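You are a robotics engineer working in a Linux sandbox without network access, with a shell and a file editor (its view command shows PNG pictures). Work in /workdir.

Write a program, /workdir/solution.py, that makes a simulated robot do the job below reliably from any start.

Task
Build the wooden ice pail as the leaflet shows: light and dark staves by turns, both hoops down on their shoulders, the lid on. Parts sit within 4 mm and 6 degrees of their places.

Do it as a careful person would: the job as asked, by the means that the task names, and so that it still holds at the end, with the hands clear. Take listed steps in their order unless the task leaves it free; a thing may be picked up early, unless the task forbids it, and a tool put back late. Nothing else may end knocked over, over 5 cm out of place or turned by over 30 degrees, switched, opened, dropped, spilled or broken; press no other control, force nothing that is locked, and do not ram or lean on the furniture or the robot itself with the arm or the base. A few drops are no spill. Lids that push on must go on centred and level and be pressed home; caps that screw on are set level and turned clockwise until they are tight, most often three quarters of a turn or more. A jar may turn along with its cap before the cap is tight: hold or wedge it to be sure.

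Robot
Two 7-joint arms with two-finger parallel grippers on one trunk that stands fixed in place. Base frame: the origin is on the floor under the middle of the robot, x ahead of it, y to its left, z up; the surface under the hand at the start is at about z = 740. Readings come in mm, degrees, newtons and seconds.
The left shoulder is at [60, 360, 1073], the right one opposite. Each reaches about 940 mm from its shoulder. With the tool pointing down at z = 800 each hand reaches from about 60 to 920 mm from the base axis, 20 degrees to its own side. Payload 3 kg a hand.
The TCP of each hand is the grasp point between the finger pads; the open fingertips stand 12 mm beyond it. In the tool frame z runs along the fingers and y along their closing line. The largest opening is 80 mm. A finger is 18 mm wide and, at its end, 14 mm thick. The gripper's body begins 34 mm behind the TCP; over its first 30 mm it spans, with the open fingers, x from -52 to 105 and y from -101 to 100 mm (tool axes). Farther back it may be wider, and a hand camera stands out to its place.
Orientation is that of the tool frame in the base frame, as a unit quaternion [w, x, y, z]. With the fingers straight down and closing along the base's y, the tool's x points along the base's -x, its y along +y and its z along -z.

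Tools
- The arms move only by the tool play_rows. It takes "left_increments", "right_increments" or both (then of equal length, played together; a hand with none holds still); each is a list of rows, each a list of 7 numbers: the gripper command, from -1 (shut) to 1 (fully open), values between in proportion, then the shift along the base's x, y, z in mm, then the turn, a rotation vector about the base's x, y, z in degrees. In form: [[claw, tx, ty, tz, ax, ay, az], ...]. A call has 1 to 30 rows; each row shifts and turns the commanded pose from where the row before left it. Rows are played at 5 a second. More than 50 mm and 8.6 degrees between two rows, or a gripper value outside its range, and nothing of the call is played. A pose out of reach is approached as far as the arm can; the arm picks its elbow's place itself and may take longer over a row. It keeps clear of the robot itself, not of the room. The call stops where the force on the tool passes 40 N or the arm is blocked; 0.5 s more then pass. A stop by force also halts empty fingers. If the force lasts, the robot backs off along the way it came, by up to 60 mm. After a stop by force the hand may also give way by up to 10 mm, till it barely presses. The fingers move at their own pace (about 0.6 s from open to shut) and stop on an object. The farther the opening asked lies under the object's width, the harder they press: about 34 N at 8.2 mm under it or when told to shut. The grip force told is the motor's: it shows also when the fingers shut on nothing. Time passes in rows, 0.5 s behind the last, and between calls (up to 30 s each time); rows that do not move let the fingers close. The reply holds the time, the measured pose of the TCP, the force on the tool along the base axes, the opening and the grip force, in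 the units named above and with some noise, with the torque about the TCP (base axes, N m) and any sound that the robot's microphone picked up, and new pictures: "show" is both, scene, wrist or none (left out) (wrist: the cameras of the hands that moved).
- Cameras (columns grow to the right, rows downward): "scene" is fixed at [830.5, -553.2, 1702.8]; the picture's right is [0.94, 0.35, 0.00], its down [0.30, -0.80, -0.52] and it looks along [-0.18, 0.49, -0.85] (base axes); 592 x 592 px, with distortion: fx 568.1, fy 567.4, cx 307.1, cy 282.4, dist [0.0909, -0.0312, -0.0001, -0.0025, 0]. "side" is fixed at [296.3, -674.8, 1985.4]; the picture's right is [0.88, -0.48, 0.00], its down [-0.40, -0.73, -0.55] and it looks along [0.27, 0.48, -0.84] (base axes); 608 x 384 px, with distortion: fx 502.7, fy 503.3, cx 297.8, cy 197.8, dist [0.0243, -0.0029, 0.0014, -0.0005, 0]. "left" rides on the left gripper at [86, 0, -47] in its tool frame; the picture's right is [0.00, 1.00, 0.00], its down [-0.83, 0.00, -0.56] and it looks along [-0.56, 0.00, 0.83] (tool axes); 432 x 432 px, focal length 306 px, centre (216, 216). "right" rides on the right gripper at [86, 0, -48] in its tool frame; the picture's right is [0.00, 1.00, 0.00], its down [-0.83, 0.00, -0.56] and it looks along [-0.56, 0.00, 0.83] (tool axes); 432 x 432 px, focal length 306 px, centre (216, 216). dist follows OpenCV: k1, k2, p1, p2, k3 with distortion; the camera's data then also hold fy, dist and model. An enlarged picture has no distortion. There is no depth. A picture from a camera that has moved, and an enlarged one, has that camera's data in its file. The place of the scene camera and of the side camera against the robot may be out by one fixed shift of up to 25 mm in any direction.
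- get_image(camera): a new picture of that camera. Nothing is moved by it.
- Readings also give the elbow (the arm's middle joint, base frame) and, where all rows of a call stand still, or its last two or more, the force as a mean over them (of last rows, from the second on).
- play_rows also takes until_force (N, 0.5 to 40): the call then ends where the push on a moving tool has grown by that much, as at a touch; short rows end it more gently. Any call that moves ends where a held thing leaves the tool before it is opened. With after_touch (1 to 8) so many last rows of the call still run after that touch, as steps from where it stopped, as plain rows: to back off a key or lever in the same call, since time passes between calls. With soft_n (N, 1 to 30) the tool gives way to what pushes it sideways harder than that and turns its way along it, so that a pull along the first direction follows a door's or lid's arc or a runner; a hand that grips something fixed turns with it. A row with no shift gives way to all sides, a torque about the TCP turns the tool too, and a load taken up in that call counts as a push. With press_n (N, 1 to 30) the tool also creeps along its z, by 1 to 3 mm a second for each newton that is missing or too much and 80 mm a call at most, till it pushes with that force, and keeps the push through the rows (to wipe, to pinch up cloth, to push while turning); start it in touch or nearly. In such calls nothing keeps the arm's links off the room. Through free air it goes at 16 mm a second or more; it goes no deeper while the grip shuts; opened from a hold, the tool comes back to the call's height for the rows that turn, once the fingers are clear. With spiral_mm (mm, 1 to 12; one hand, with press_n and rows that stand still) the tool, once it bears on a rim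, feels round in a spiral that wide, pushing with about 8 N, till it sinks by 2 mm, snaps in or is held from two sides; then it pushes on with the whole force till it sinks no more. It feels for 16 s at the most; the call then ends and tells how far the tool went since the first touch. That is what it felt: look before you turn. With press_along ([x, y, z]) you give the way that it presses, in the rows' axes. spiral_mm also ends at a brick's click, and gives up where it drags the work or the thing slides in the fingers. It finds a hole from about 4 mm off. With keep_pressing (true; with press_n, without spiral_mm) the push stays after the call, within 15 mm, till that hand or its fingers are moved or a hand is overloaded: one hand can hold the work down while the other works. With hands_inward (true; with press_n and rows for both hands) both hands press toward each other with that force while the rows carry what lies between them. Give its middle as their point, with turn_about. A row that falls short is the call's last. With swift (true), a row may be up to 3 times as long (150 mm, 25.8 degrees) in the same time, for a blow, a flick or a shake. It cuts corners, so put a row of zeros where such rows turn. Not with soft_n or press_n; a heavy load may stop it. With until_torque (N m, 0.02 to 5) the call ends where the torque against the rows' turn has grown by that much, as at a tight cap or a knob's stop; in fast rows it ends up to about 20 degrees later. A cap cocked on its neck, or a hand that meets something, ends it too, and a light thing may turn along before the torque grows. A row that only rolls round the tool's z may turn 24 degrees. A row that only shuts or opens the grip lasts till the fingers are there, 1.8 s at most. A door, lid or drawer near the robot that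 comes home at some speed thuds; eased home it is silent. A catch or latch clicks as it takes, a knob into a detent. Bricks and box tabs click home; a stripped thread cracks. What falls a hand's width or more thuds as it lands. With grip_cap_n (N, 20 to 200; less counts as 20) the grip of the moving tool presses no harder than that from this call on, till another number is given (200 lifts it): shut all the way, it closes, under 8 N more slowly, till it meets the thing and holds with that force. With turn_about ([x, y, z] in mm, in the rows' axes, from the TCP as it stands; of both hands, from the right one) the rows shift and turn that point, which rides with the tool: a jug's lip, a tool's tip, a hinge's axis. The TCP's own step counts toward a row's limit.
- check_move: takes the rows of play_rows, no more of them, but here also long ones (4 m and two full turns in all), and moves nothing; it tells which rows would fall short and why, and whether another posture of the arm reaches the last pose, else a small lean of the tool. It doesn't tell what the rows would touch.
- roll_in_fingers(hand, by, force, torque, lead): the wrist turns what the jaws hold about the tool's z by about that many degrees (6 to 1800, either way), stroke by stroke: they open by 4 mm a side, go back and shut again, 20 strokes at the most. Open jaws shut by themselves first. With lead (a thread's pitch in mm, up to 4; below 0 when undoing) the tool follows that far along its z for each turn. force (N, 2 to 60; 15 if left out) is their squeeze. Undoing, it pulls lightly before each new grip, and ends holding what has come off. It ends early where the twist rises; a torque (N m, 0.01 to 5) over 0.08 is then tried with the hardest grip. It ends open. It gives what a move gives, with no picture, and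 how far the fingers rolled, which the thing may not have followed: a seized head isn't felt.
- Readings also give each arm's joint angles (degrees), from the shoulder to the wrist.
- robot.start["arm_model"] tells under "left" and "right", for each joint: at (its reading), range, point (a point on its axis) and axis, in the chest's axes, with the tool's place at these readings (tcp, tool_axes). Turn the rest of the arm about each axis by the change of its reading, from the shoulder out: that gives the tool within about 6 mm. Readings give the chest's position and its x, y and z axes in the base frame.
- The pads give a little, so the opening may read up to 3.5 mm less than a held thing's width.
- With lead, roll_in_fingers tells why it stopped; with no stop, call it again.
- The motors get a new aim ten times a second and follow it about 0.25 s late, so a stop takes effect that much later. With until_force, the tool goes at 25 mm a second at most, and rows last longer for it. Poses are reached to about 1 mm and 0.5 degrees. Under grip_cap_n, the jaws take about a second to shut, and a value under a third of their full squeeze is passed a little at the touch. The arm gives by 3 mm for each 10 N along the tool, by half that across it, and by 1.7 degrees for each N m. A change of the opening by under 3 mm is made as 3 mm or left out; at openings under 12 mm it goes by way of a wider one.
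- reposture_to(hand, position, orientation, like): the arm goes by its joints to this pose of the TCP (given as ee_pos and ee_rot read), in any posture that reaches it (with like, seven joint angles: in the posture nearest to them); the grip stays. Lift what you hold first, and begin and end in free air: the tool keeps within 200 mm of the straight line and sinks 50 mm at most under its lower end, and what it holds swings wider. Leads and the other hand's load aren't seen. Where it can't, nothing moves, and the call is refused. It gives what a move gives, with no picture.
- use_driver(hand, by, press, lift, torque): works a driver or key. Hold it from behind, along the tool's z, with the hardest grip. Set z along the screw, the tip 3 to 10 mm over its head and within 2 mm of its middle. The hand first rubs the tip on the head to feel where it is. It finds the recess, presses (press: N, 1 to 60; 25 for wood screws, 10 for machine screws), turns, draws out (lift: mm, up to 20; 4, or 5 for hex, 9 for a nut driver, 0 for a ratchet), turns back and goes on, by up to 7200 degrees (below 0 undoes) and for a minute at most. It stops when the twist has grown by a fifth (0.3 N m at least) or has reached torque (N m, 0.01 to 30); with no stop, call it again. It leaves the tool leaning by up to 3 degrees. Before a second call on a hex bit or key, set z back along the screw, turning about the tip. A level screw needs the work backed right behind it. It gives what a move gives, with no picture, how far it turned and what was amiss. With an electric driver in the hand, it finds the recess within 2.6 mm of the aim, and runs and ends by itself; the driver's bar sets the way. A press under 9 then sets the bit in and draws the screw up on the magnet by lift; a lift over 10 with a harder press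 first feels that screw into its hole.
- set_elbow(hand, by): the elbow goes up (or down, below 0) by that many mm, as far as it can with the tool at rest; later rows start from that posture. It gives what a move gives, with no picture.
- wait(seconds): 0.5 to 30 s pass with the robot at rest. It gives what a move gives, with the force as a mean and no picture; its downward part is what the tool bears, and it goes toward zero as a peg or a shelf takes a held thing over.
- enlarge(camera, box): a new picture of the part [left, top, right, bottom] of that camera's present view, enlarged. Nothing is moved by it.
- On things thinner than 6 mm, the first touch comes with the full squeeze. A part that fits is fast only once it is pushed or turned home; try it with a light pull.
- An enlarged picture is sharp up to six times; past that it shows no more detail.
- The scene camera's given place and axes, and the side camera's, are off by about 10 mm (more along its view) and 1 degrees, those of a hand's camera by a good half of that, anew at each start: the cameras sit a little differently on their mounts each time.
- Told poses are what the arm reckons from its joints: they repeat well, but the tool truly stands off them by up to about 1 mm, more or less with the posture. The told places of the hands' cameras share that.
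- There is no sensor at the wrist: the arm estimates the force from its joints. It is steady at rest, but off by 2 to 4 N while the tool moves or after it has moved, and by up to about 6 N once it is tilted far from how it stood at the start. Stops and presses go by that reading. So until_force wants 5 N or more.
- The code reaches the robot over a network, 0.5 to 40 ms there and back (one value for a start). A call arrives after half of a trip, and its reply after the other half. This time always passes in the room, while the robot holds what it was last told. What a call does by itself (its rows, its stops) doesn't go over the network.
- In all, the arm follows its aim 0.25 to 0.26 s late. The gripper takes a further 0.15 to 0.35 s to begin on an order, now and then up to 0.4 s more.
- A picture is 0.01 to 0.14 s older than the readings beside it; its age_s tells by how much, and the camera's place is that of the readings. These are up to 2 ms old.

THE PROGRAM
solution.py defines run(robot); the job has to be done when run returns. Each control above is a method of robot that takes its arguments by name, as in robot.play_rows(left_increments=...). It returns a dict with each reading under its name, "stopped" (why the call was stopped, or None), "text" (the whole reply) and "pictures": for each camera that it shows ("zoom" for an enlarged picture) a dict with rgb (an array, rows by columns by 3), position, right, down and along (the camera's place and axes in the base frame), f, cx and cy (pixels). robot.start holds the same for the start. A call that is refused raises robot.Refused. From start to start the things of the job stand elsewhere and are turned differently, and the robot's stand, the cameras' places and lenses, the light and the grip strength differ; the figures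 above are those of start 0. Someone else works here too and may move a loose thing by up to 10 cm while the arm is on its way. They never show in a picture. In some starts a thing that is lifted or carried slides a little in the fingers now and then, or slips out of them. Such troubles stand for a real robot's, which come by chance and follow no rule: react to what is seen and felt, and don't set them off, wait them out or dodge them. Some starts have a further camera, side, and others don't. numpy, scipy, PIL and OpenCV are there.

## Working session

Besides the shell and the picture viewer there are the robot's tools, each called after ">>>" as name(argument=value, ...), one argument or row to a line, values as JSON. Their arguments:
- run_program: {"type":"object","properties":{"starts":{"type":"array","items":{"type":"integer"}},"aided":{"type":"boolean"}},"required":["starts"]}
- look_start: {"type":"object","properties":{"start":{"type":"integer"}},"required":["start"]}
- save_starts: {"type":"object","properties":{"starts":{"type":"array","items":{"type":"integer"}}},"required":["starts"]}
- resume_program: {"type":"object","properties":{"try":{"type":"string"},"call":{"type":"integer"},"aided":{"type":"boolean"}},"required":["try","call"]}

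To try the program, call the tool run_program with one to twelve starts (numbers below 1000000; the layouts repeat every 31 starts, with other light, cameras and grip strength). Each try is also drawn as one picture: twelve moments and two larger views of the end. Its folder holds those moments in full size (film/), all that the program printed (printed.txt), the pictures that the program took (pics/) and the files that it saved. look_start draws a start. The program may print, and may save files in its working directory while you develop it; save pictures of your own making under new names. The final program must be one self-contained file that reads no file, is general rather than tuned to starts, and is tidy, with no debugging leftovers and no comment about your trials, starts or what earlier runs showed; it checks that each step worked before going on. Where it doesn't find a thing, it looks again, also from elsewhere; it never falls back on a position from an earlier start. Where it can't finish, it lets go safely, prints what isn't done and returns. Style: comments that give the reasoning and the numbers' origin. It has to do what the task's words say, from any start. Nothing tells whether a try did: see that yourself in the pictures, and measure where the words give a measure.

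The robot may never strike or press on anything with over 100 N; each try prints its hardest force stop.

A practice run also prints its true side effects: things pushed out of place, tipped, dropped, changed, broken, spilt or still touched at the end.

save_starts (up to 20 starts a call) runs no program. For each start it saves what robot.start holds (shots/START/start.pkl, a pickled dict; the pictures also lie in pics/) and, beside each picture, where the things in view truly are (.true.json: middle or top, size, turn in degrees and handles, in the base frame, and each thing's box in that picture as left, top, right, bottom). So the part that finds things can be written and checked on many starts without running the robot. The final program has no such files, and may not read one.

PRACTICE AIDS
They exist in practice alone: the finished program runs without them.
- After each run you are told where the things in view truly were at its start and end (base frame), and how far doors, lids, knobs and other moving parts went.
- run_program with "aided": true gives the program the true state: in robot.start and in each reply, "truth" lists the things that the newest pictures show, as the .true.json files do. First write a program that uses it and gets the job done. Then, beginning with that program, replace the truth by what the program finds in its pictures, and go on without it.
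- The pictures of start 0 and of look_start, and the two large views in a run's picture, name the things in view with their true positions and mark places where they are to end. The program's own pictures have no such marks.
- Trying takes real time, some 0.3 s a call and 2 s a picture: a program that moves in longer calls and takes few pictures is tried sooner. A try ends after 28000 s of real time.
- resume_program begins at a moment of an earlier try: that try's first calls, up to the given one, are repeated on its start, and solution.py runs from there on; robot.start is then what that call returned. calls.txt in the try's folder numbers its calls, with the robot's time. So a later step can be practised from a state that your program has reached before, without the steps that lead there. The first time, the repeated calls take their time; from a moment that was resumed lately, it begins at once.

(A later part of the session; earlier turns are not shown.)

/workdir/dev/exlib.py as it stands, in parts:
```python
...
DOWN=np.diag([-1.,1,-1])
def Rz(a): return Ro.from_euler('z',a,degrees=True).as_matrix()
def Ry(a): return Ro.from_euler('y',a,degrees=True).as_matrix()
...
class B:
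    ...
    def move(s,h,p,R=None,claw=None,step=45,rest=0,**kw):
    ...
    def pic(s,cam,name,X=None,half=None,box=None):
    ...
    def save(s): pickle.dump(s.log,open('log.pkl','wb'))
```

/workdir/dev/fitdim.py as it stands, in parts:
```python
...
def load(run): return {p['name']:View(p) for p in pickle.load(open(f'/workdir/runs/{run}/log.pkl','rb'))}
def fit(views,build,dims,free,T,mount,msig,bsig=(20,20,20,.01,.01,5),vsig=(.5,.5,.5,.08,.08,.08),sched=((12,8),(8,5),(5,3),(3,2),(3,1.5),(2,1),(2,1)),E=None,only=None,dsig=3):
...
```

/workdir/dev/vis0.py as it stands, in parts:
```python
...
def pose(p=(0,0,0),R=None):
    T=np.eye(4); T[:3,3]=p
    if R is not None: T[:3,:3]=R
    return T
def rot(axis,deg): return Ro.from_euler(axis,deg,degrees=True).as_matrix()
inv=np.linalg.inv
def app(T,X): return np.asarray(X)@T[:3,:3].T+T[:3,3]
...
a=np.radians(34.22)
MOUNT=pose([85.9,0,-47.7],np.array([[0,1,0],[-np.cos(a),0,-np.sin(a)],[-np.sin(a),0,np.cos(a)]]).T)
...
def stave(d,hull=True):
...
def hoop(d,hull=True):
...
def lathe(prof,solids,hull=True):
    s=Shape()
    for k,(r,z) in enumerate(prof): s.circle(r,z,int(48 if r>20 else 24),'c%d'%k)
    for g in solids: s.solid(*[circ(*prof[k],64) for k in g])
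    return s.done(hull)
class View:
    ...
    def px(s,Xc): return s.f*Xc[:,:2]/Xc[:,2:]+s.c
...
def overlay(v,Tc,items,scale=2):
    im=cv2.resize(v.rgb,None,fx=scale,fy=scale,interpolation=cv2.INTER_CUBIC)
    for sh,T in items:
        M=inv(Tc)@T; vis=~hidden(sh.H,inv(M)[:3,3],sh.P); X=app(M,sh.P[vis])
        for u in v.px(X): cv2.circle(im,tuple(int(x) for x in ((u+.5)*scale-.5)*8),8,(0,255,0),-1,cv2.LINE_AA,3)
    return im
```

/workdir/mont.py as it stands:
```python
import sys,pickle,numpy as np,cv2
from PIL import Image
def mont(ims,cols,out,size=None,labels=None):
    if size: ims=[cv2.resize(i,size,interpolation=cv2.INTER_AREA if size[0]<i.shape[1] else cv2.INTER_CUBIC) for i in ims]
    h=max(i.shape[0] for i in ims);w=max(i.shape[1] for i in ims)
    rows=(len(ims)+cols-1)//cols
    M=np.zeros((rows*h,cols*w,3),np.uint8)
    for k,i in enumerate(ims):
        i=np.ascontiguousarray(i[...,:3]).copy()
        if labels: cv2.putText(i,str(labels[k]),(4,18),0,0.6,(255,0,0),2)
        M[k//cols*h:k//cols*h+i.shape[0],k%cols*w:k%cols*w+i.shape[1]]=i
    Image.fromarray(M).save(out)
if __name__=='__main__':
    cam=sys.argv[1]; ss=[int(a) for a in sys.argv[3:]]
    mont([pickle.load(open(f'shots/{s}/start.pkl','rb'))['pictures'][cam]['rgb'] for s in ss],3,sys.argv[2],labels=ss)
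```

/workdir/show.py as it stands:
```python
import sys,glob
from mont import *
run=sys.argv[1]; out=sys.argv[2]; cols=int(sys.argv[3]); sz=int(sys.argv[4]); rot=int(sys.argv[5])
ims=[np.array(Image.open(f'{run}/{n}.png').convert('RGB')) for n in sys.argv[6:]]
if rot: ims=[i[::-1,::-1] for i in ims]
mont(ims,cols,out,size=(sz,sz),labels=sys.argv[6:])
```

View /workdir/v/a.png

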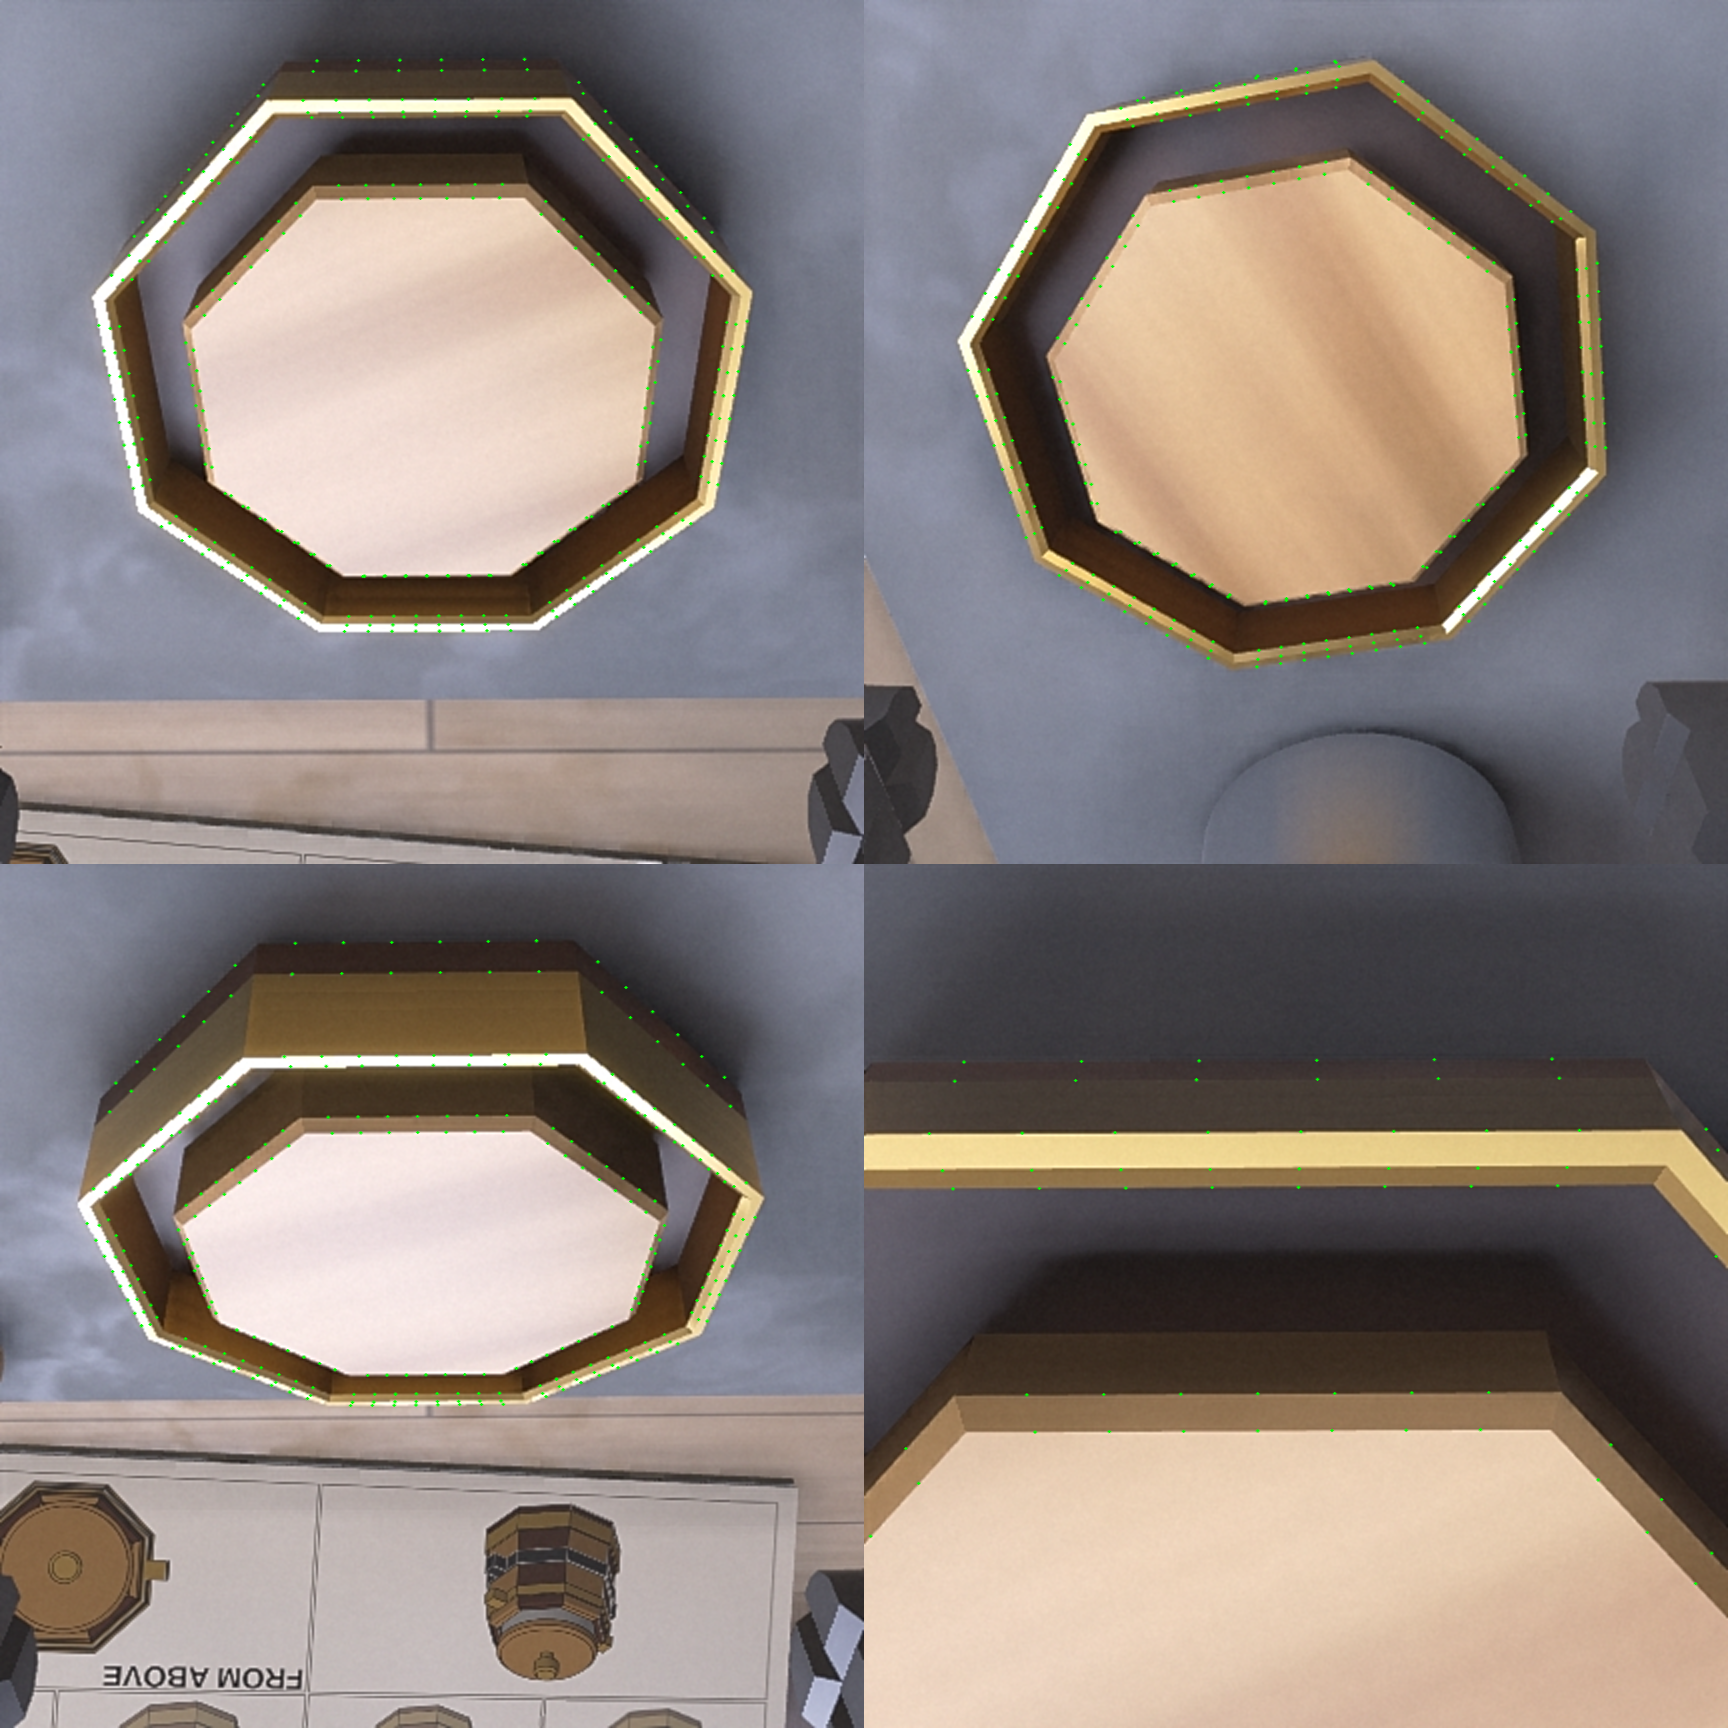

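```bash
cd /workdir/dev && cat > fit2.py <<'E'
from fitdim import *
V=load('005_start0'); V4={}
d,T,M=pickle.load(open('foot.pkl','rb'))
fix=np.full(6,.02); S=((8,5),(5,3),(3,2),(3,1.5),(2,1),(2,1))
vs=[V['stave_%d'%k] for k in range(8)]
ds=dict(w=21.2,t1=13,t2=10.7,t3=8.4,t4=5.6,h1=40,h2=82,h3=106,z0=0)
ds,Ts,_,C,E=fit(vs,stave,ds,list(ds),pose([630.9,-382.5,749],rot('z',180)),M,fix,bsig=(3,3,1,.3,.3,1),sched=S)
ims=[overlay(vs[i],C[i],[(stave(ds),Ts)]) for i in (2,5)]
vs=[V['brass_%d'%k] for k in range(4)]
db=dict(ao=63.5,ai=60.5,h=12,z0=0,z1=0,lw=8,ll=80,l0=0,l1=12)
db,Tb,_,C,E=fit(vs,hoop,db,[k for k in db if k!='h'],pose([754.3,-393.5,749],rot('z',165)),M,fix,bsig=(3,3,1,.3,.3,2),sched=S)
ims+=[overlay(vs[1],C[1],[(hoop(db),Tb)])]
fd=dict(ao=69.15,at=66.85,aw=65.35,zw=28.3,ap=49.7,zp=30,ai=51.7,zi=28,zb=10,z0=2,zg=10)
vs=[V['footL_%d'%k] for k in range(3)]
_,_,ML,C,E=fit(vs,foot,fd,[],T,MOUNT,np.array([6,6,6,.6,.6,.6]),bsig=(.5,.5,.3,.01,.01,.2),sched=((16,12),(12,8),(12,8),(8,5),(5,3),(3,2),(2,1)),only=['rim_o','plat'])
vs=[V['black_%d'%k] for k in range(4)]
dk=dict(ao=66,ai=63,h=16,z0=0,z1=0,lw=8,ll=82.5,l0=0,l1=16)
dk,Tk,ML,C,E=fit(vs,hoop,dk,[k for k in dk if k!='h'],pose([794,369,749],rot('z',37)),ML,np.array([1,1,1,.2,.2,.2]),bsig=(3,3,.5,.3,.3,2),sched=S)
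ims+=[overlay(vs[0],C[0],[(hoop(dk),Tk)])]
vs=[V['liner_%d'%k] for k in range(4)]
ln=lambda d,h=True:lathe([(d['ro'],104),(d['ri'],104),(d['rb'],d['zb'])],[],h)
dl=dict(ro=50.5,ri=47,rb=50.5,zb=0)
dl,Tl,_,C,E=fit(vs,ln,dl,['ro','ri'],pose([779,141,749]),ML,fix,bsig=(3,3,2,.01,.01,.01),sched=S,only=['c0','c1'])
ims+=[overlay(vs[0],C[0],[(ln(dl),Tl)])]
vs=[V['lid_%d'%k] for k in range(3)]
def lid(d,h=True): return lathe([(d['r0'],d['z0']),(d['r0'],d['z1']),(d['r2'],d['z2']),(d['rk'],d['z3']),(d['rk'],d['z4']),(d['r5'],d['z5'])],[(0,1,2),(3,4,5)],h)
dd=dict(r0=54,z0=8,z1=14,r2=50,z2=17,rk=13,z3=28,z4=40,r5=10,z5=43)
dd,Td,_,C,E=fit(vs,lid,dd,list(dd),pose([836.3,-210.5,749]),M,fix,bsig=(3,3,.01,.01,.01,.01),sched=S)
ims+=[overlay(vs[0],C[0],[(lid(dd),Td)])]
vs=[V['drain_%d'%k] for k in range(3)]
def dr(d,h=True): return lathe([(d['r0'],d['z0']),(d['r0'],d['z1']),(d['rk'],d['z3']),(d['rk'],d['z4']),(d['r5'],d['z5'])],[(0,1),(2,3,4)],h)
dd=dict(r0=45.5,z0=9,z1=12,rk=8,z3=68,z4=86,r5=6.5,z5=88)
dd,Td,_,C,E=fit(vs,dr,dd,list(dd),pose([718.3,-193.5,749]),M,fix,bsig=(3,3,.01,.01,.01,.01),sched=S)
ims+=[overlay(vs[0],C[0],[(dr(dd),Td)])]
mont(ims[:4]+ims[5:],3,'/workdir/v/a.png',size=(560,560))
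E
time python3 fit2.py
```

```text
{'w': 21.14, 't1': 13.06, 't2': 10.57, 't3': 8.15, 't4': 6.06, 'h1': 42.05, 'h2': 84.65, 'h3': 107.09, 'z0': 0.58}
pose [ 631.1  -382.79  749.29    0.09   -0.02  179.9 ] mount [ 2.84  5.62 -6.13 -0.04 -0.24  0.28] [ 84.7    2.84 -55.93]
b:0.86(29) root0:0.54(33) root1:0.98(48) root2:0.26(68) step0:1.00(46) step1:0.13(51) step2:0.43(70) ti:0.19(75) to:0.13(80) ts:0.33(32) v00:0.06(16) v01:0.08(33) v02:0.08(64) v03:0.10(48) v10:0.10(16) v11:0.09(40) v12:0.09(63) v13:0.09(47) v20:0.05(16) v21:0.17(56) v22:0.19(64) v23:0.08(48)
{'ao': 63.87, 'ai': 61.13, 'h': 12.0, 'z0': 0.48, 'z1': 0.11, 'lw': 6.97, 'll': 79.79, 'l0': -0.35, 'l1': 10.93}
pose [ 754.03 -393.75  749.08    0.11    0.04  165.31] mount [ 2.84  5.62 -6.13 -0.03 -0.24  0.28] [ 84.7    2.84 -55.93]
bi:0.23(168) bo:0.16(79) lb:0.35(24) lt:0.28(72) lv:0.47(22) ti:0.40(256) to:0.14(254)
{'ao': 69.15, 'at': 66.85, 'aw': 65.35, 'zw': 28.3, 'ap': 49.7, 'zp': 30.0, 'ai': 51.7, 'zi': 28.0, 'zb': 10.0, 'z0': 2.0, 'zg': 10.0}
pose [769.71 -29.21 749.11  -0.    -0.    -0.05] mount [ 3.5   3.64 -9.97  0.66 -0.01 -0.32] [ 88.5   3.5 -58. ]
plat:0.18(161) rim_o:0.10(192)
{'ao': 66.12, 'ai': 63.26, 'h': 16.0, 'z0': 1.13, 'z1': 0.88, 'lw': 6.9, 'll': 81.67, 'l0': -0.06, 'l1': 16.18}
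pose [793.96 367.17 749.04   0.06  -0.01  37.03] mount [  3.01   3.33 -10.01   0.62  -0.05  -0.29] [ 88.77   3.01 -57.85]
bi:0.22(159) bo:0.13(86) lb:0.35(24) lt:0.52(72) lv:0.55(22) ti:0.31(254) to:0.13(249)
{'ro': 50.54, 'ri': 46.53, 'rb': 50.5, 'zb': 0.0}
pose [778.5  139.36 748.93  -0.     0.    -0.  ] mount [  3.01   3.33 -10.01   0.62  -0.06  -0.29] [ 88.77   3.01 -57.85]
c0:0.13(192) c1:0.11(191)
{'r0': 53.89, 'z0': 7.24, 'z1': 14.22, 'r2': 49.91, 'z2': 18.38, 'rk': 12.97, 'z3': 29.3, 'z4': 40.27, 'r5': 10.03, 'z5': 43.32}
pose [ 836.1  -210.76  749.     -0.      0.      0.  ] mount [ 2.84  5.62 -6.13 -0.04 -0.24  0.28] [ 84.7    2.84 -55.93]
c0:0.07(56) c1:0.08(144) c2:0.07(142) c3:0.10(38) c4:0.09(72) c5:0.23(72)
{'r0': 45.69, 'z0': 11.8, 'z1': 11.8, 'rk': 8.06, 'z3': 68.08, 'z4': 86.06, 'r5': 6.13, 'z5': 88.28}
pose [ 718.44 -193.58  749.      0.      0.      0.  ] mount [ 2.84  5.62 -6.13 -0.04 -0.24  0.28] [ 84.7    2.84 -55.93]
c0:0.07(134) c1:0.06(134) c2:0.21(36) c3:0.07(72) c4:0.35(69)
real	0m15.597s
user	0m27.966s
sys	0m0.196s
```

View /workdir/v/a.png

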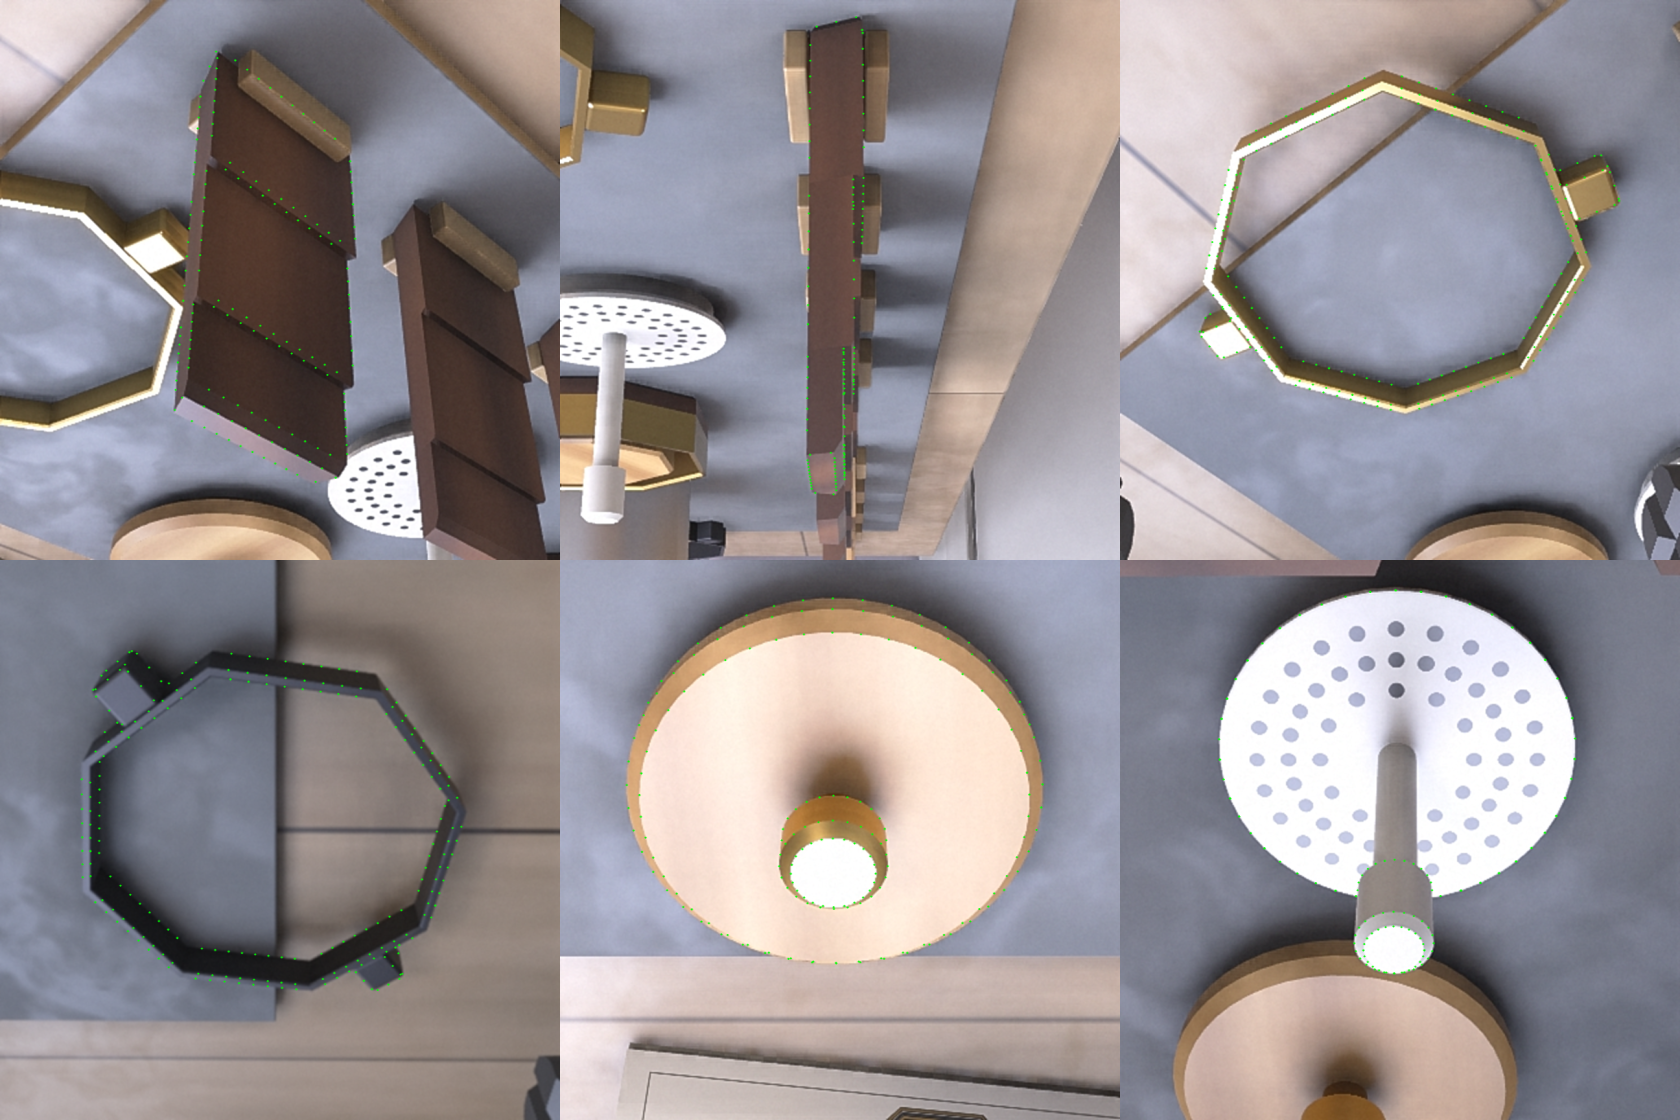

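```bash
cd /workdir/dev && cat > fit3.py <<'E'
from fitdim import *
V=load('005_start0')
for n in ('stave_side2','stave_side3','stave_side4','drain2','lid2'):
    p=pickle.load(open(f'/workdir/runs/004_start0/{n}.pkl','rb')); p['name']=n; V[n]=View(p)
d,T,M=pickle.load(open('foot.pkl','rb'))
fix=np.full(6,.02); S=((3,2),(3,1.5),(2,1),(2,1))
vs=[V['stave_%d'%k] for k in range(8)]
ds=dict(w=21.15,t1=13,t2=10.55,t3=8.1,t4=6,h1=40,h2=82,h3=107,z0=0)
sh=stave(ds)
ds,Ts,_,C,E=fit(vs,stave,ds,list(ds),pose([631.1,-382.8,749.2],rot('z',180)),M,fix,bsig=(3,3,1,.3,.3,1),sched=S,only=[l for l in set(sh.L) if l[0]!='r' or l=='root2'])
ims=[overlay(vs[i],C[i],[(stave(ds),Ts)],4)[y:y+560,x:x+560] for i,x,y in ((6,600,400),(6,600,950),(1,400,900))]
for n,(x,y) in (('stave_side3',(0,0)),('stave_side4',(0,0))):
    v=V[n]; ims.append(cv2.resize(overlay(v,v.tool@M,[(stave(ds),Ts)],2),(560,560)))
v=V['stave_side2']; ims.append(overlay(v,v.tool@M,[(stave(ds),Ts)],4)[300:860,560:1120])
mont(ims,3,'/workdir/v/a.png',size=(480,480))
E
time python3 fit3.py
```

```text
{'w': 21.19, 't1': 13.05, 't2': 10.56, 't3': 8.11, 't4': 6.06, 'h1': 43.95, 'h2': 80.59, 'h3': 107.05, 'z0': 0.85}
pose [ 631.15 -382.72  749.21    0.07   -0.06  179.93] mount [ 2.84  5.62 -6.13 -0.03 -0.24  0.28] [ 84.7    2.84 -55.93]
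b:0.48(29) root2:0.10(38) step0:0.13(70) step1:0.11(33) step2:0.30(70) ti:0.16(75) to:0.09(80) ts:0.17(32) v00:0.07(16) v01:0.07(34) v02:0.07(64) v03:0.14(48) v10:0.09(16) v11:0.09(44) v12:0.08(62) v13:0.08(48) v20:0.06(16) v21:0.17(55) v22:0.19(59) v23:0.08(48)
real	0m2.743s
user	0m4.070s
sys	0m0.191s
```

View /workdir/v/a.png

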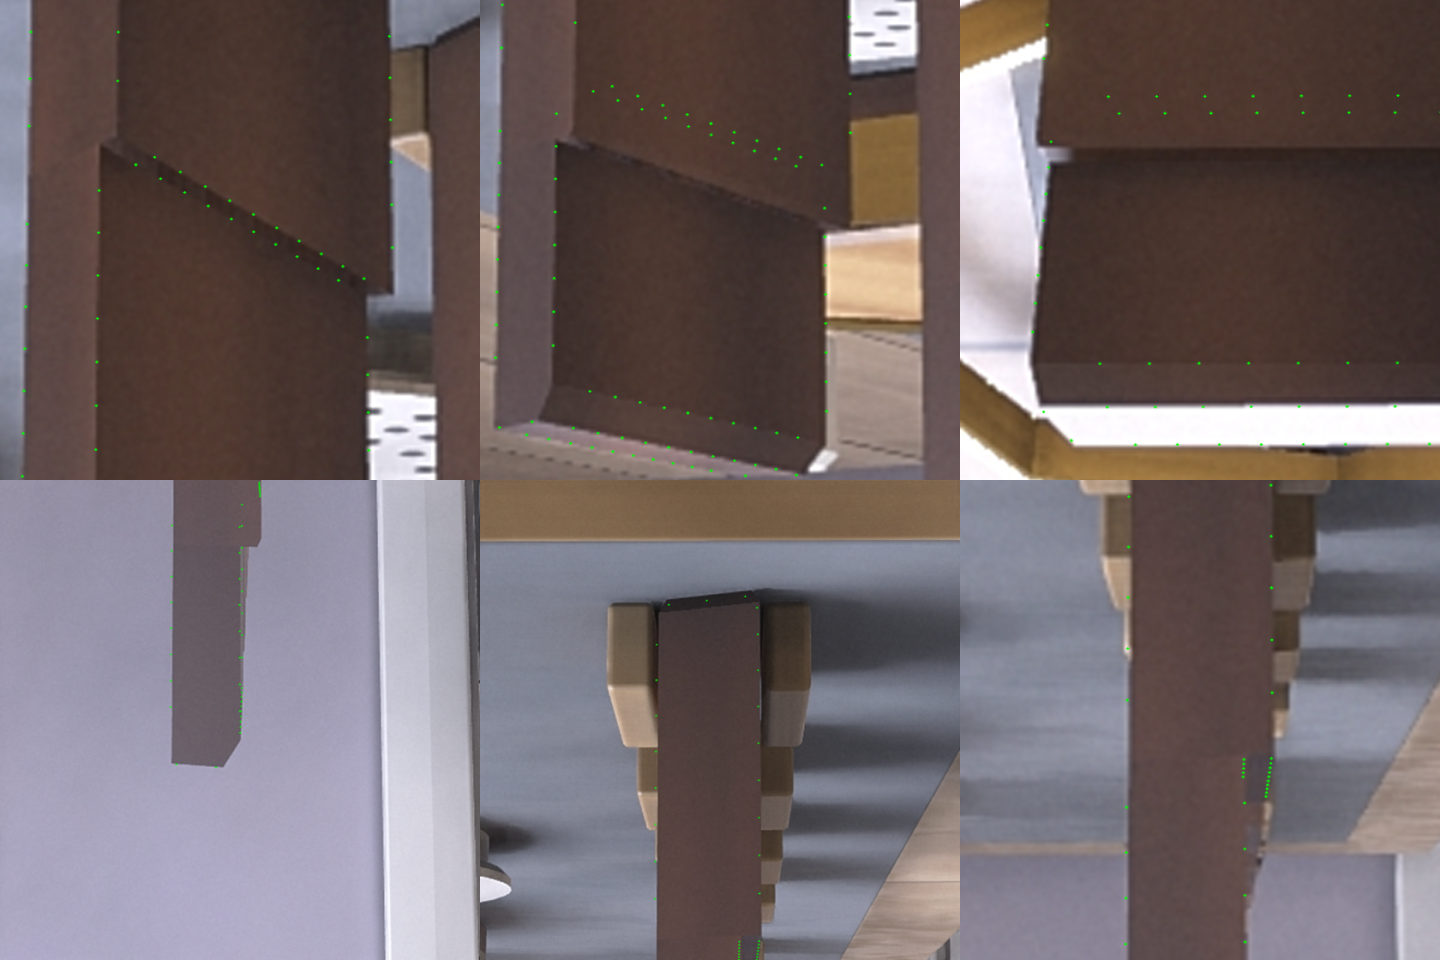

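```bash
cd /workdir/dev && python3 - <<'E'
from fitdim import *
V=load('005_start0')
p=pickle.load(open(f'/workdir/runs/004_start0/stave_side2.pkl','rb')); V['s2']=View(p)
d,T,M=pickle.load(open('foot.pkl','rb'))
# rectify the outer face onto its own plane and list the brightness steps along the height
Ts=pose([631.15,-382.72,749.21],rot('z',180))
ims=[]
for n,x in (('stave_1',13),('stave_1',10.55),('stave_6',13),('stave_6',10.55),('stave_2',10.55)):
    v=V[n]; A=inv(v.tool@M)@Ts
    z=np.arange(0,112,.125); y=np.arange(-30,30,.25)
    Y,Z=np.meshgrid(y,z[::-1]); u=v.px(app(A,np.c_[np.full(Y.size,x),Y.ravel(),Z.ravel()])).astype(np.float32).reshape(*Y.shape,2)
    im=cv2.remap(v.rgb,u[...,0],u[...,1],cv2.INTER_CUBIC); im=np.clip(im*2.2,0,255).astype(np.uint8)
    for k in (40,42,44,46,82,84,86,88): im[int((112-k)*8),::6]=(0,255,0)
    ims.append(im[130:640])
mont(ims,5,'/workdir/v/a.png')
E
```

```text
(no output)
```

View /workdir/v/a.png

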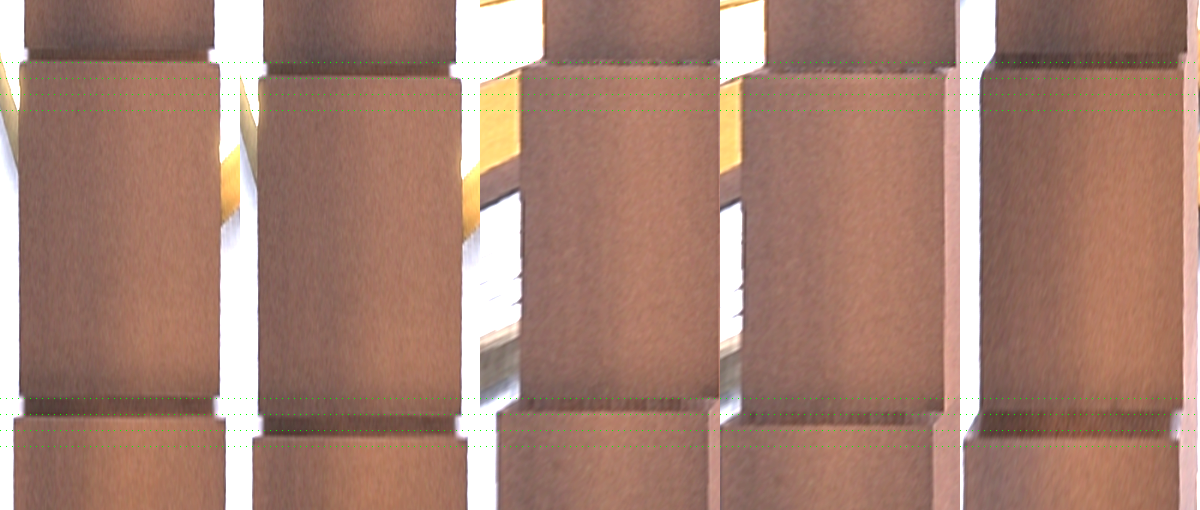

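```bash
cd /workdir/dev && cat > ex2.py <<'E'
def run(robot):
    b=B(robot)
    o=robot.check_move(right_increments=[[1,150,100,-100,0,0,0],[1,0,0,0,0,0,150],[1,0,0,0,0,0,110],[1,300,0,0,0,0,0]])
    print({k:v for k,v in o.items() if k!='pictures'})
    o=robot.check_move(right_increments=[[1,150,100,-100,0,0,0]]); print({k:v for k,v in o.items() if k!='pictures'})
    b.move('right',[560,-130,1000],Rz(90)@DOWN)
    b.move('left',[560,250,1100],Rz(-90)@Ry(-56)@DOWN,rest=4)
    b.pic('left','h0',[560,-130,1070],170)
    b.move('right',[560,-130,1000],DOWN,claw=-1,rest=4)
    b.pic('left','h1',[560,-130,1070],170)
    b.pic('left','h2',[560,-130,1015],45)
    b.move('right',[560,-130,1000],Rz(-80)@DOWN,claw=-.5,rest=4)
    b.pic('left','h3',[560,-130,1015],45)
    b.move('left',[560,350,1050],DOWN)
    b.move('right',[700,-28,950],Ry(-15)@DOWN,claw=.5)
    b.move('right',[770,-28,805],rest=3)
    b.move('right',[770,-28,785],step=2,until_force=6)
    b.move('right',b.p['right'],rest=3,press_n=10)
    b.p['right']=np.array(b.s['right_ee_pos'])
    b.move('right',b.p['right']+[-70,20,0],Rz(15)@b.R['right'],step=8,rest=2,press_n=10)
    b.p['right']=np.array(b.s['right_ee_pos'])
    b.move('right',b.p['right']+[0,0,150],rest=3)
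    b.save()
E
cat exlib.py ex2.py > ../solution.py
```

```text
(no output)
```

>>> run_program(
  starts=[0],
)

```text
start 0: the program ran to its end; ended at 31 s after 17 calls; force stops 0; side effects: none; picture: runs/006_start0/film.png
truly, at the start (base frame, mm): pail foot middle [770.0, -28.0, 764.0], turned -90.0 degrees; light stave middle [625.0, 77.0, 804.0], turned -90.0 degrees; dark stave middle [624.0, -133.0, 804.0], turned -90.0 degrees; light stave middle [625.0, 160.0, 804.0], turned -90.0 degrees; dark stave middle [624.0, -216.0, 804.0], turned -90.0 degrees; light stave middle [625.0, 243.0, 804.0], turned -90.0 degrees; dark stave middle [624.0, -299.0, 804.0], turned -90.0 degrees; light stave middle [625.0, 326.0, 804.0], turned -90.0 degrees; dark stave middle [624.0, -382.0, 804.0], turned -90.0 degrees; black hoop middle [794.0, 369.0, 757.0], turned 37.0 degrees; brass hoop middle [754.0, -393.0, 755.0], turned 165.0 degrees; steel liner middle [779.0, 141.0, 801.0], turned 82.0 degrees; drain plate middle [718.0, -193.0, 793.0], turned -90.0 degrees; pail lid middle [836.0, -210.0, 770.0], turned -177.0 degrees; door lever middle [389.0, 622.0, 1021.0], turned to -0.0 degrees (shut 0.0, open 40.0); grey work board middle [740.0, -28.0, 750.0], turned -90.0 degrees
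truly, at the end (base frame, mm): pail foot middle [739.0, -14.0, 764.0], turned -81.0 degrees; light stave middle [625.0, 77.0, 804.0], turned -90.0 degrees; dark stave middle [624.0, -133.0, 804.0], turned -90.0 degrees; light stave middle [625.0, 160.0, 804.0], turned -90.0 degrees; dark stave middle [624.0, -216.0, 804.0], turned -90.0 degrees; light stave middle [625.0, 243.0, 804.0], turned -90.0 degrees; dark stave middle [624.0, -299.0, 804.0], turned -90.0 degrees; light stave middle [625.0, 326.0, 804.0], turned -90.0 degrees; dark stave middle [624.0, -382.0, 804.0], turned -90.0 degrees; black hoop middle [794.0, 369.0, 757.0], turned 37.0 degrees; brass hoop middle [754.0, -393.0, 755.0], turned 165.0 degrees; steel liner middle [779.0, 141.0, 801.0], turned 82.0 degrees; drain plate middle [718.0, -193.0, 793.0], turned -90.0 degrees; pail lid middle [836.0, -210.0, 770.0], turned -177.0 degrees; grey work board middle [740.0, -28.0, 750.0], turned -90.0 degrees; door lever middle [389.0, 622.0, 1021.0], turned to -0.0 degrees (shut 0.0, open 40.0)
truly, parts that move: door lever turns from 0 (shut) to 40 (open) degrees: -0 at the start, -0 to -0 on the way, -0 at the end
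{'stopped': None, 'text': 'right hand would fall short: row 4 (row 4: joint 7 at its end (1 is at the shoulder); short by 273.0 mm and 0.0 degrees; no clear posture reaches the last pose from here)', 'right hand would fall short': 'row 4 (row 4: joint 7 at its end (1 is at the shoulder); short by 273.0 mm and 0.0 degrees; no clear posture reaches the last pose from here)'}
{'stopped': None, 'text': 'every row is in reach', 'every row is in reach': ''}
right [ 560. -130. 1000.] [560.0, -129.2, 999.4] ang 0.3 None 2.9 F [0.5, -2.0, 1.8] w 80.0 0.1 q [14.4, 5.3, 10.5, 123.2, -1.0, 51.6, -64.7]
left [ 560.  250. 1100.] [560.0, 251.1, 1100.2] ang 0.3 None 6.8 F [-0.9, -0.5, 1.5] w 80.0 0.1 q [28.3, -5.1, -32.4, 127.7, 56.5, 73.4, -119.6]
right [ 560. -130. 1000.] [559.9, -129.7, 999.4] ang 0.2 None 10.7 F [-0.6, 1.0, 0.3] w 0.0 26.6 q [17.7, 5.2, 7.1, 123.2, -0.8, 51.7, 25.1]
right [ 560. -130. 1000.] [559.7, -129.5, 999.2] ang 0.3 None 14.4 F [-1.1, -0.4, -0.3] w 20.0 0.0 q [20.7, 5.2, 4.1, 123.3, -0.6, 51.7, 104.9]
left [ 560.  350. 1050.] [560.7, 350.9, 1050.0] ang 0.4 None 17.7 F [-1.4, -0.6, 0.8] w 80.0 0.0 q [10.5, -6.6, -9.3, 129.4, -1.1, 57.2, 2.1]
right [700. -28. 950.] [699.6, -27.6, 950.3] ang 0.4 None 20.4 F [-0.9, -0.2, -0.5] w 60.0 0.0 q [18.9, 31.7, 11.0, 96.1, -19.4, 40.9, 40.7]
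right [770. -28. 805.] [769.1, -27.2, 805.5] ang 0.2 None 22.3 F [0.4, -0.3, 1.4] w 60.0 0.2 q [20.2, 56.6, 7.5, 75.0, -20.7, 36.5, 38.8]
right [770. -28. 785.] [769.6, -26.6, 792.9] ang 0.1 stopped in row 9 (right hand): the force on the tool changed by as much as was asked; the commanded pose now lies on the row's line, as far along as the tool got 24.7 F [0.2, -0.1, 1.5] w 60.0 0.1 q [20.5, 58.2, 7.2, 74.0, -20.7, 35.9, 39.0]
   >> ["stopped in row 9 (right hand): the force on the tool changed by as much as was asked; the commanded pose now lies on the row's line, as far along as the tool got"]
right [769.6 -26.6 792.9] [770.6, -26.3, 793.0] ang 0.1 None 26.0 F [-2.2, 0.1, 9.1] w 59.8 0.2 q [20.5, 58.5, 7.1, 73.6, -20.7, 36.0, 38.9]
right [700.6  -6.3 793. ] [706.8, -8.0, 792.7] ang 0.8 None 28.9 F [9.9, -2.4, 14.3] w 59.8 0.2 q [19.5, 49.9, 10.0, 91.1, -24.9, 26.0, 31.4]
right [706.8  -8.  942.7] [701.3, -7.2, 933.9] ang 0.2 None 30.8 F [1.0, 0.4, 1.0] w 60.0 0.1 q [16.1, 35.0, 15.2, 94.5, -19.2, 38.2, 26.3]
```

```bash
cd /workdir; R=$(ls -d runs/* | tail -1); head -2 $R/printed.txt | cut -c1-1500; python3 show.py $R v/a.png 4 432 1 h0 h1 h2 h3
```

```text
{'stopped': None, 'text': 'right hand would fall short: row 4 (row 4: joint 7 at its end (1 is at the shoulder); short by 273.0 mm and 0.0 degrees; no clear posture reaches the last pose from here)', 'right hand would fall short': 'row 4 (row 4: joint 7 at its end (1 is at the shoulder); short by 273.0 mm and 0.0 degrees; no clear posture reaches the last pose from here)'}
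{'stopped': None, 'text': 'every row is in reach', 'every row is in reach': ''}
```

View /workdir/v/a.png

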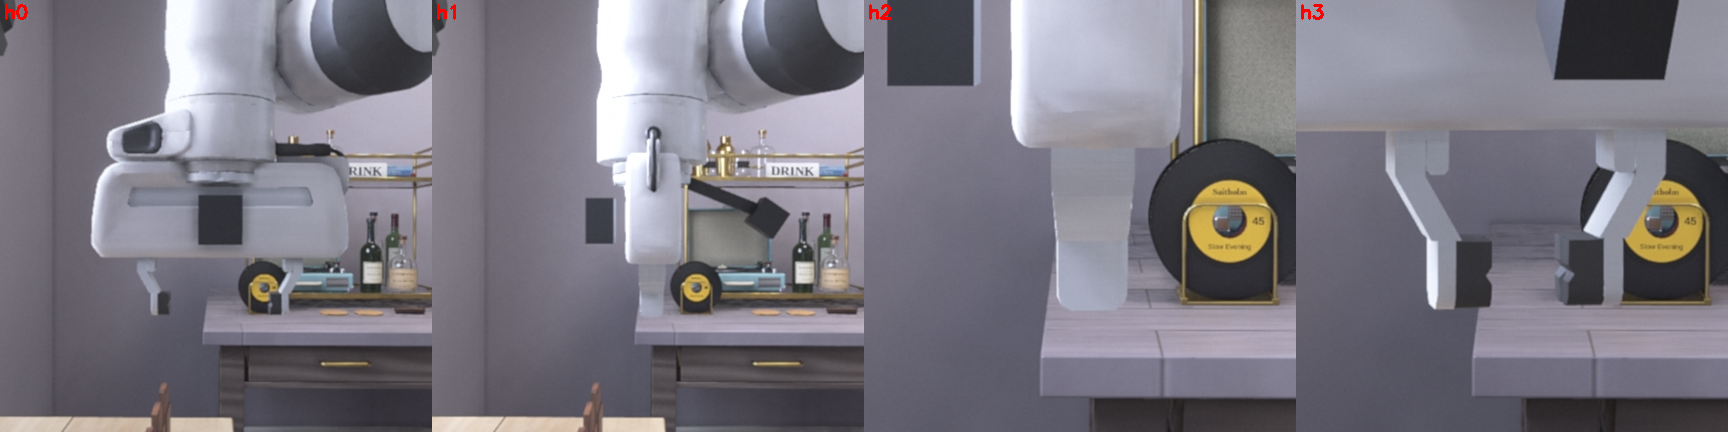

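```bash
cd /workdir/dev && cat > reach.py <<'E'
import numpy as np
S={'left':np.array([60,360,1073.]),'right':np.array([60,-360,1073.])}
def stretch(h,p,z):
    v=p-207*z-S[h]; a=v@z
    return np.hypot(a,np.linalg.norm(v-a*z)-88)
def slot(h,x,y,b,tm):
    n=np.array([np.cos(b),np.sin(b),0]);t=np.array([-n[1],n[0],0]); best=1e9
    for f in np.radians(np.arange(-tm,tm+1,5)):
        z=np.sin(f)*t-[0,0,np.cos(f)]
        best=min(best,max(stretch(h,np.array([x,y,860])+57*n,z),stretch(h,np.array([x,y,885 if h=='left' else 975])+(57 if h=='left' else 62)*n,z)))
    return best
def worst(x,y,yaw,tm):
    return max(slot(h,x,y,np.radians(yaw+o+90*k),tm) for h,o in(('left',0),('right',45)) for k in range(4))
for tm in(0,15,30):
    print('tilt',tm)
    for y in(-80,-28,0,30,75):
        print(y,' '.join(f"x{x}:{min(worst(x,y,0,tm),worst(x,y,45,tm)):.0f}/"+"%.0f@%d"%min((worst(x,y,a,tm),a) for a in range(0,90,10)) for x in(690,720,745,770,820)))
E
python3 reach.py; python3 - <<'E'
import pickle,numpy as np
for s in range(31):
    d=pickle.load(open(f'/workdir/shots/{s}/start.pkl','rb'))
    if s in(14,17) or abs(d['left_ee_rot'][2])<.99 or abs(d['right_ee_rot'][2])<.99: print(s,d['left_ee_pos'],d['left_ee_rot'],d['left_joint angles'],d['right_ee_pos'],d['right_ee_rot'],d['right_joint angles'])
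E
grep -h -o '{"name": "door[^}]*}' /workdir/shots/*/pics/*.true.json | cut -c1-110 | sort | uniq | awk 'NR%3==0'
```

```text
tilt 0
-80 x690:728/722@10 x720:753/748@10 x745:775/769@10 x770:796/791@10 x820:840/835@10
-28 x690:701/696@10 x720:727/722@10 x745:750/744@20 x770:772/765@20 x820:817/808@20
0 x690:701/692@30 x720:727/718@30 x745:749/741@30 x770:772/763@30 x820:817/808@30
30 x690:715/708@30 x720:741/732@30 x745:763/753@30 x770:785/776@30 x820:829/820@30
75 x690:737/734@30 x720:763/758@30 x745:784/778@30 x770:806/798@30 x820:849/840@30
tilt 15
-80 x690:701/689@10 x720:728/715@10 x745:750/737@10 x770:772/759@10 x820:817/804@10
-28 x690:678/666@10 x720:704/692@10 x745:727/713@20 x770:750/734@20 x820:796/776@20
0 x690:682/664@30 x720:707/689@30 x745:728/710@30 x770:749/731@30 x820:795/775@30
30 x690:688/673@30 x720:715/696@30 x745:738/717@30 x770:760/740@30 x820:806/786@30
75 x690:709/701@30 x720:735/724@30 x745:757/743@30 x770:779/763@30 x820:824/804@30
tilt 30
-80 x690:681/663@10 x720:708/690@10 x745:730/712@10 x770:753/735@10 x820:799/780@10
-28 x690:666/647@20 x720:690/670@20 x745:711/689@20 x770:733/710@20 x820:780/750@20
0 x690:675/644@20 x720:699/667@20 x745:719/687@20 x770:740/707@20 x820:781/749@20
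30 x690:666/643@30 x720:693/666@30 x745:717/687@30 x770:740/710@30 x820:787/757@30
75 x690:684/673@30 x720:711/695@30 x745:734/714@30 x770:757/733@30 x820:803/773@30
14 [257.5, 597.1, 1095.4] [0.001, 0.0, 1.0, -0.001] [-47.3, -45.9, -2.5, 155.2, -1.8, 70.6, -48.5] [661.4, -160.7, 1061.3] [-0.001, 0.0, 1.0, -0.001] [14.1, 15.4, 4.7, 99.6, -1.4, 65.2, 19.3]
17 [556.4, 162.7, 1002.3] [0.0, 0.001, 1.0, 0.0] [16.2, 2.3, 5.5, 126.5, -0.3, 51.3, 21.9] [341.4, -671.5, 997.8] [0.0, 0.0, 1.0, 0.0] [-48.8, -16.3, 0.9, 148.1, 0.4, 48.1, -48.1]
{"name": "door lever", "centre": [389.0, 672.0, 1021.0], "handles": [[358.0, 594.0, 1022.0]], "moves": "turns"
{"name": "door lever", "centre": [439.0, 622.0, 1021.0], "handles": [[408.0, 544.0, 1022.0]], "moves": "turns"
{"name": "door", "centre": [150.0, 722.0, 999.0], "handles": [[422.0, 642.0, 978.0]], "moves": "turns", "axis"
```

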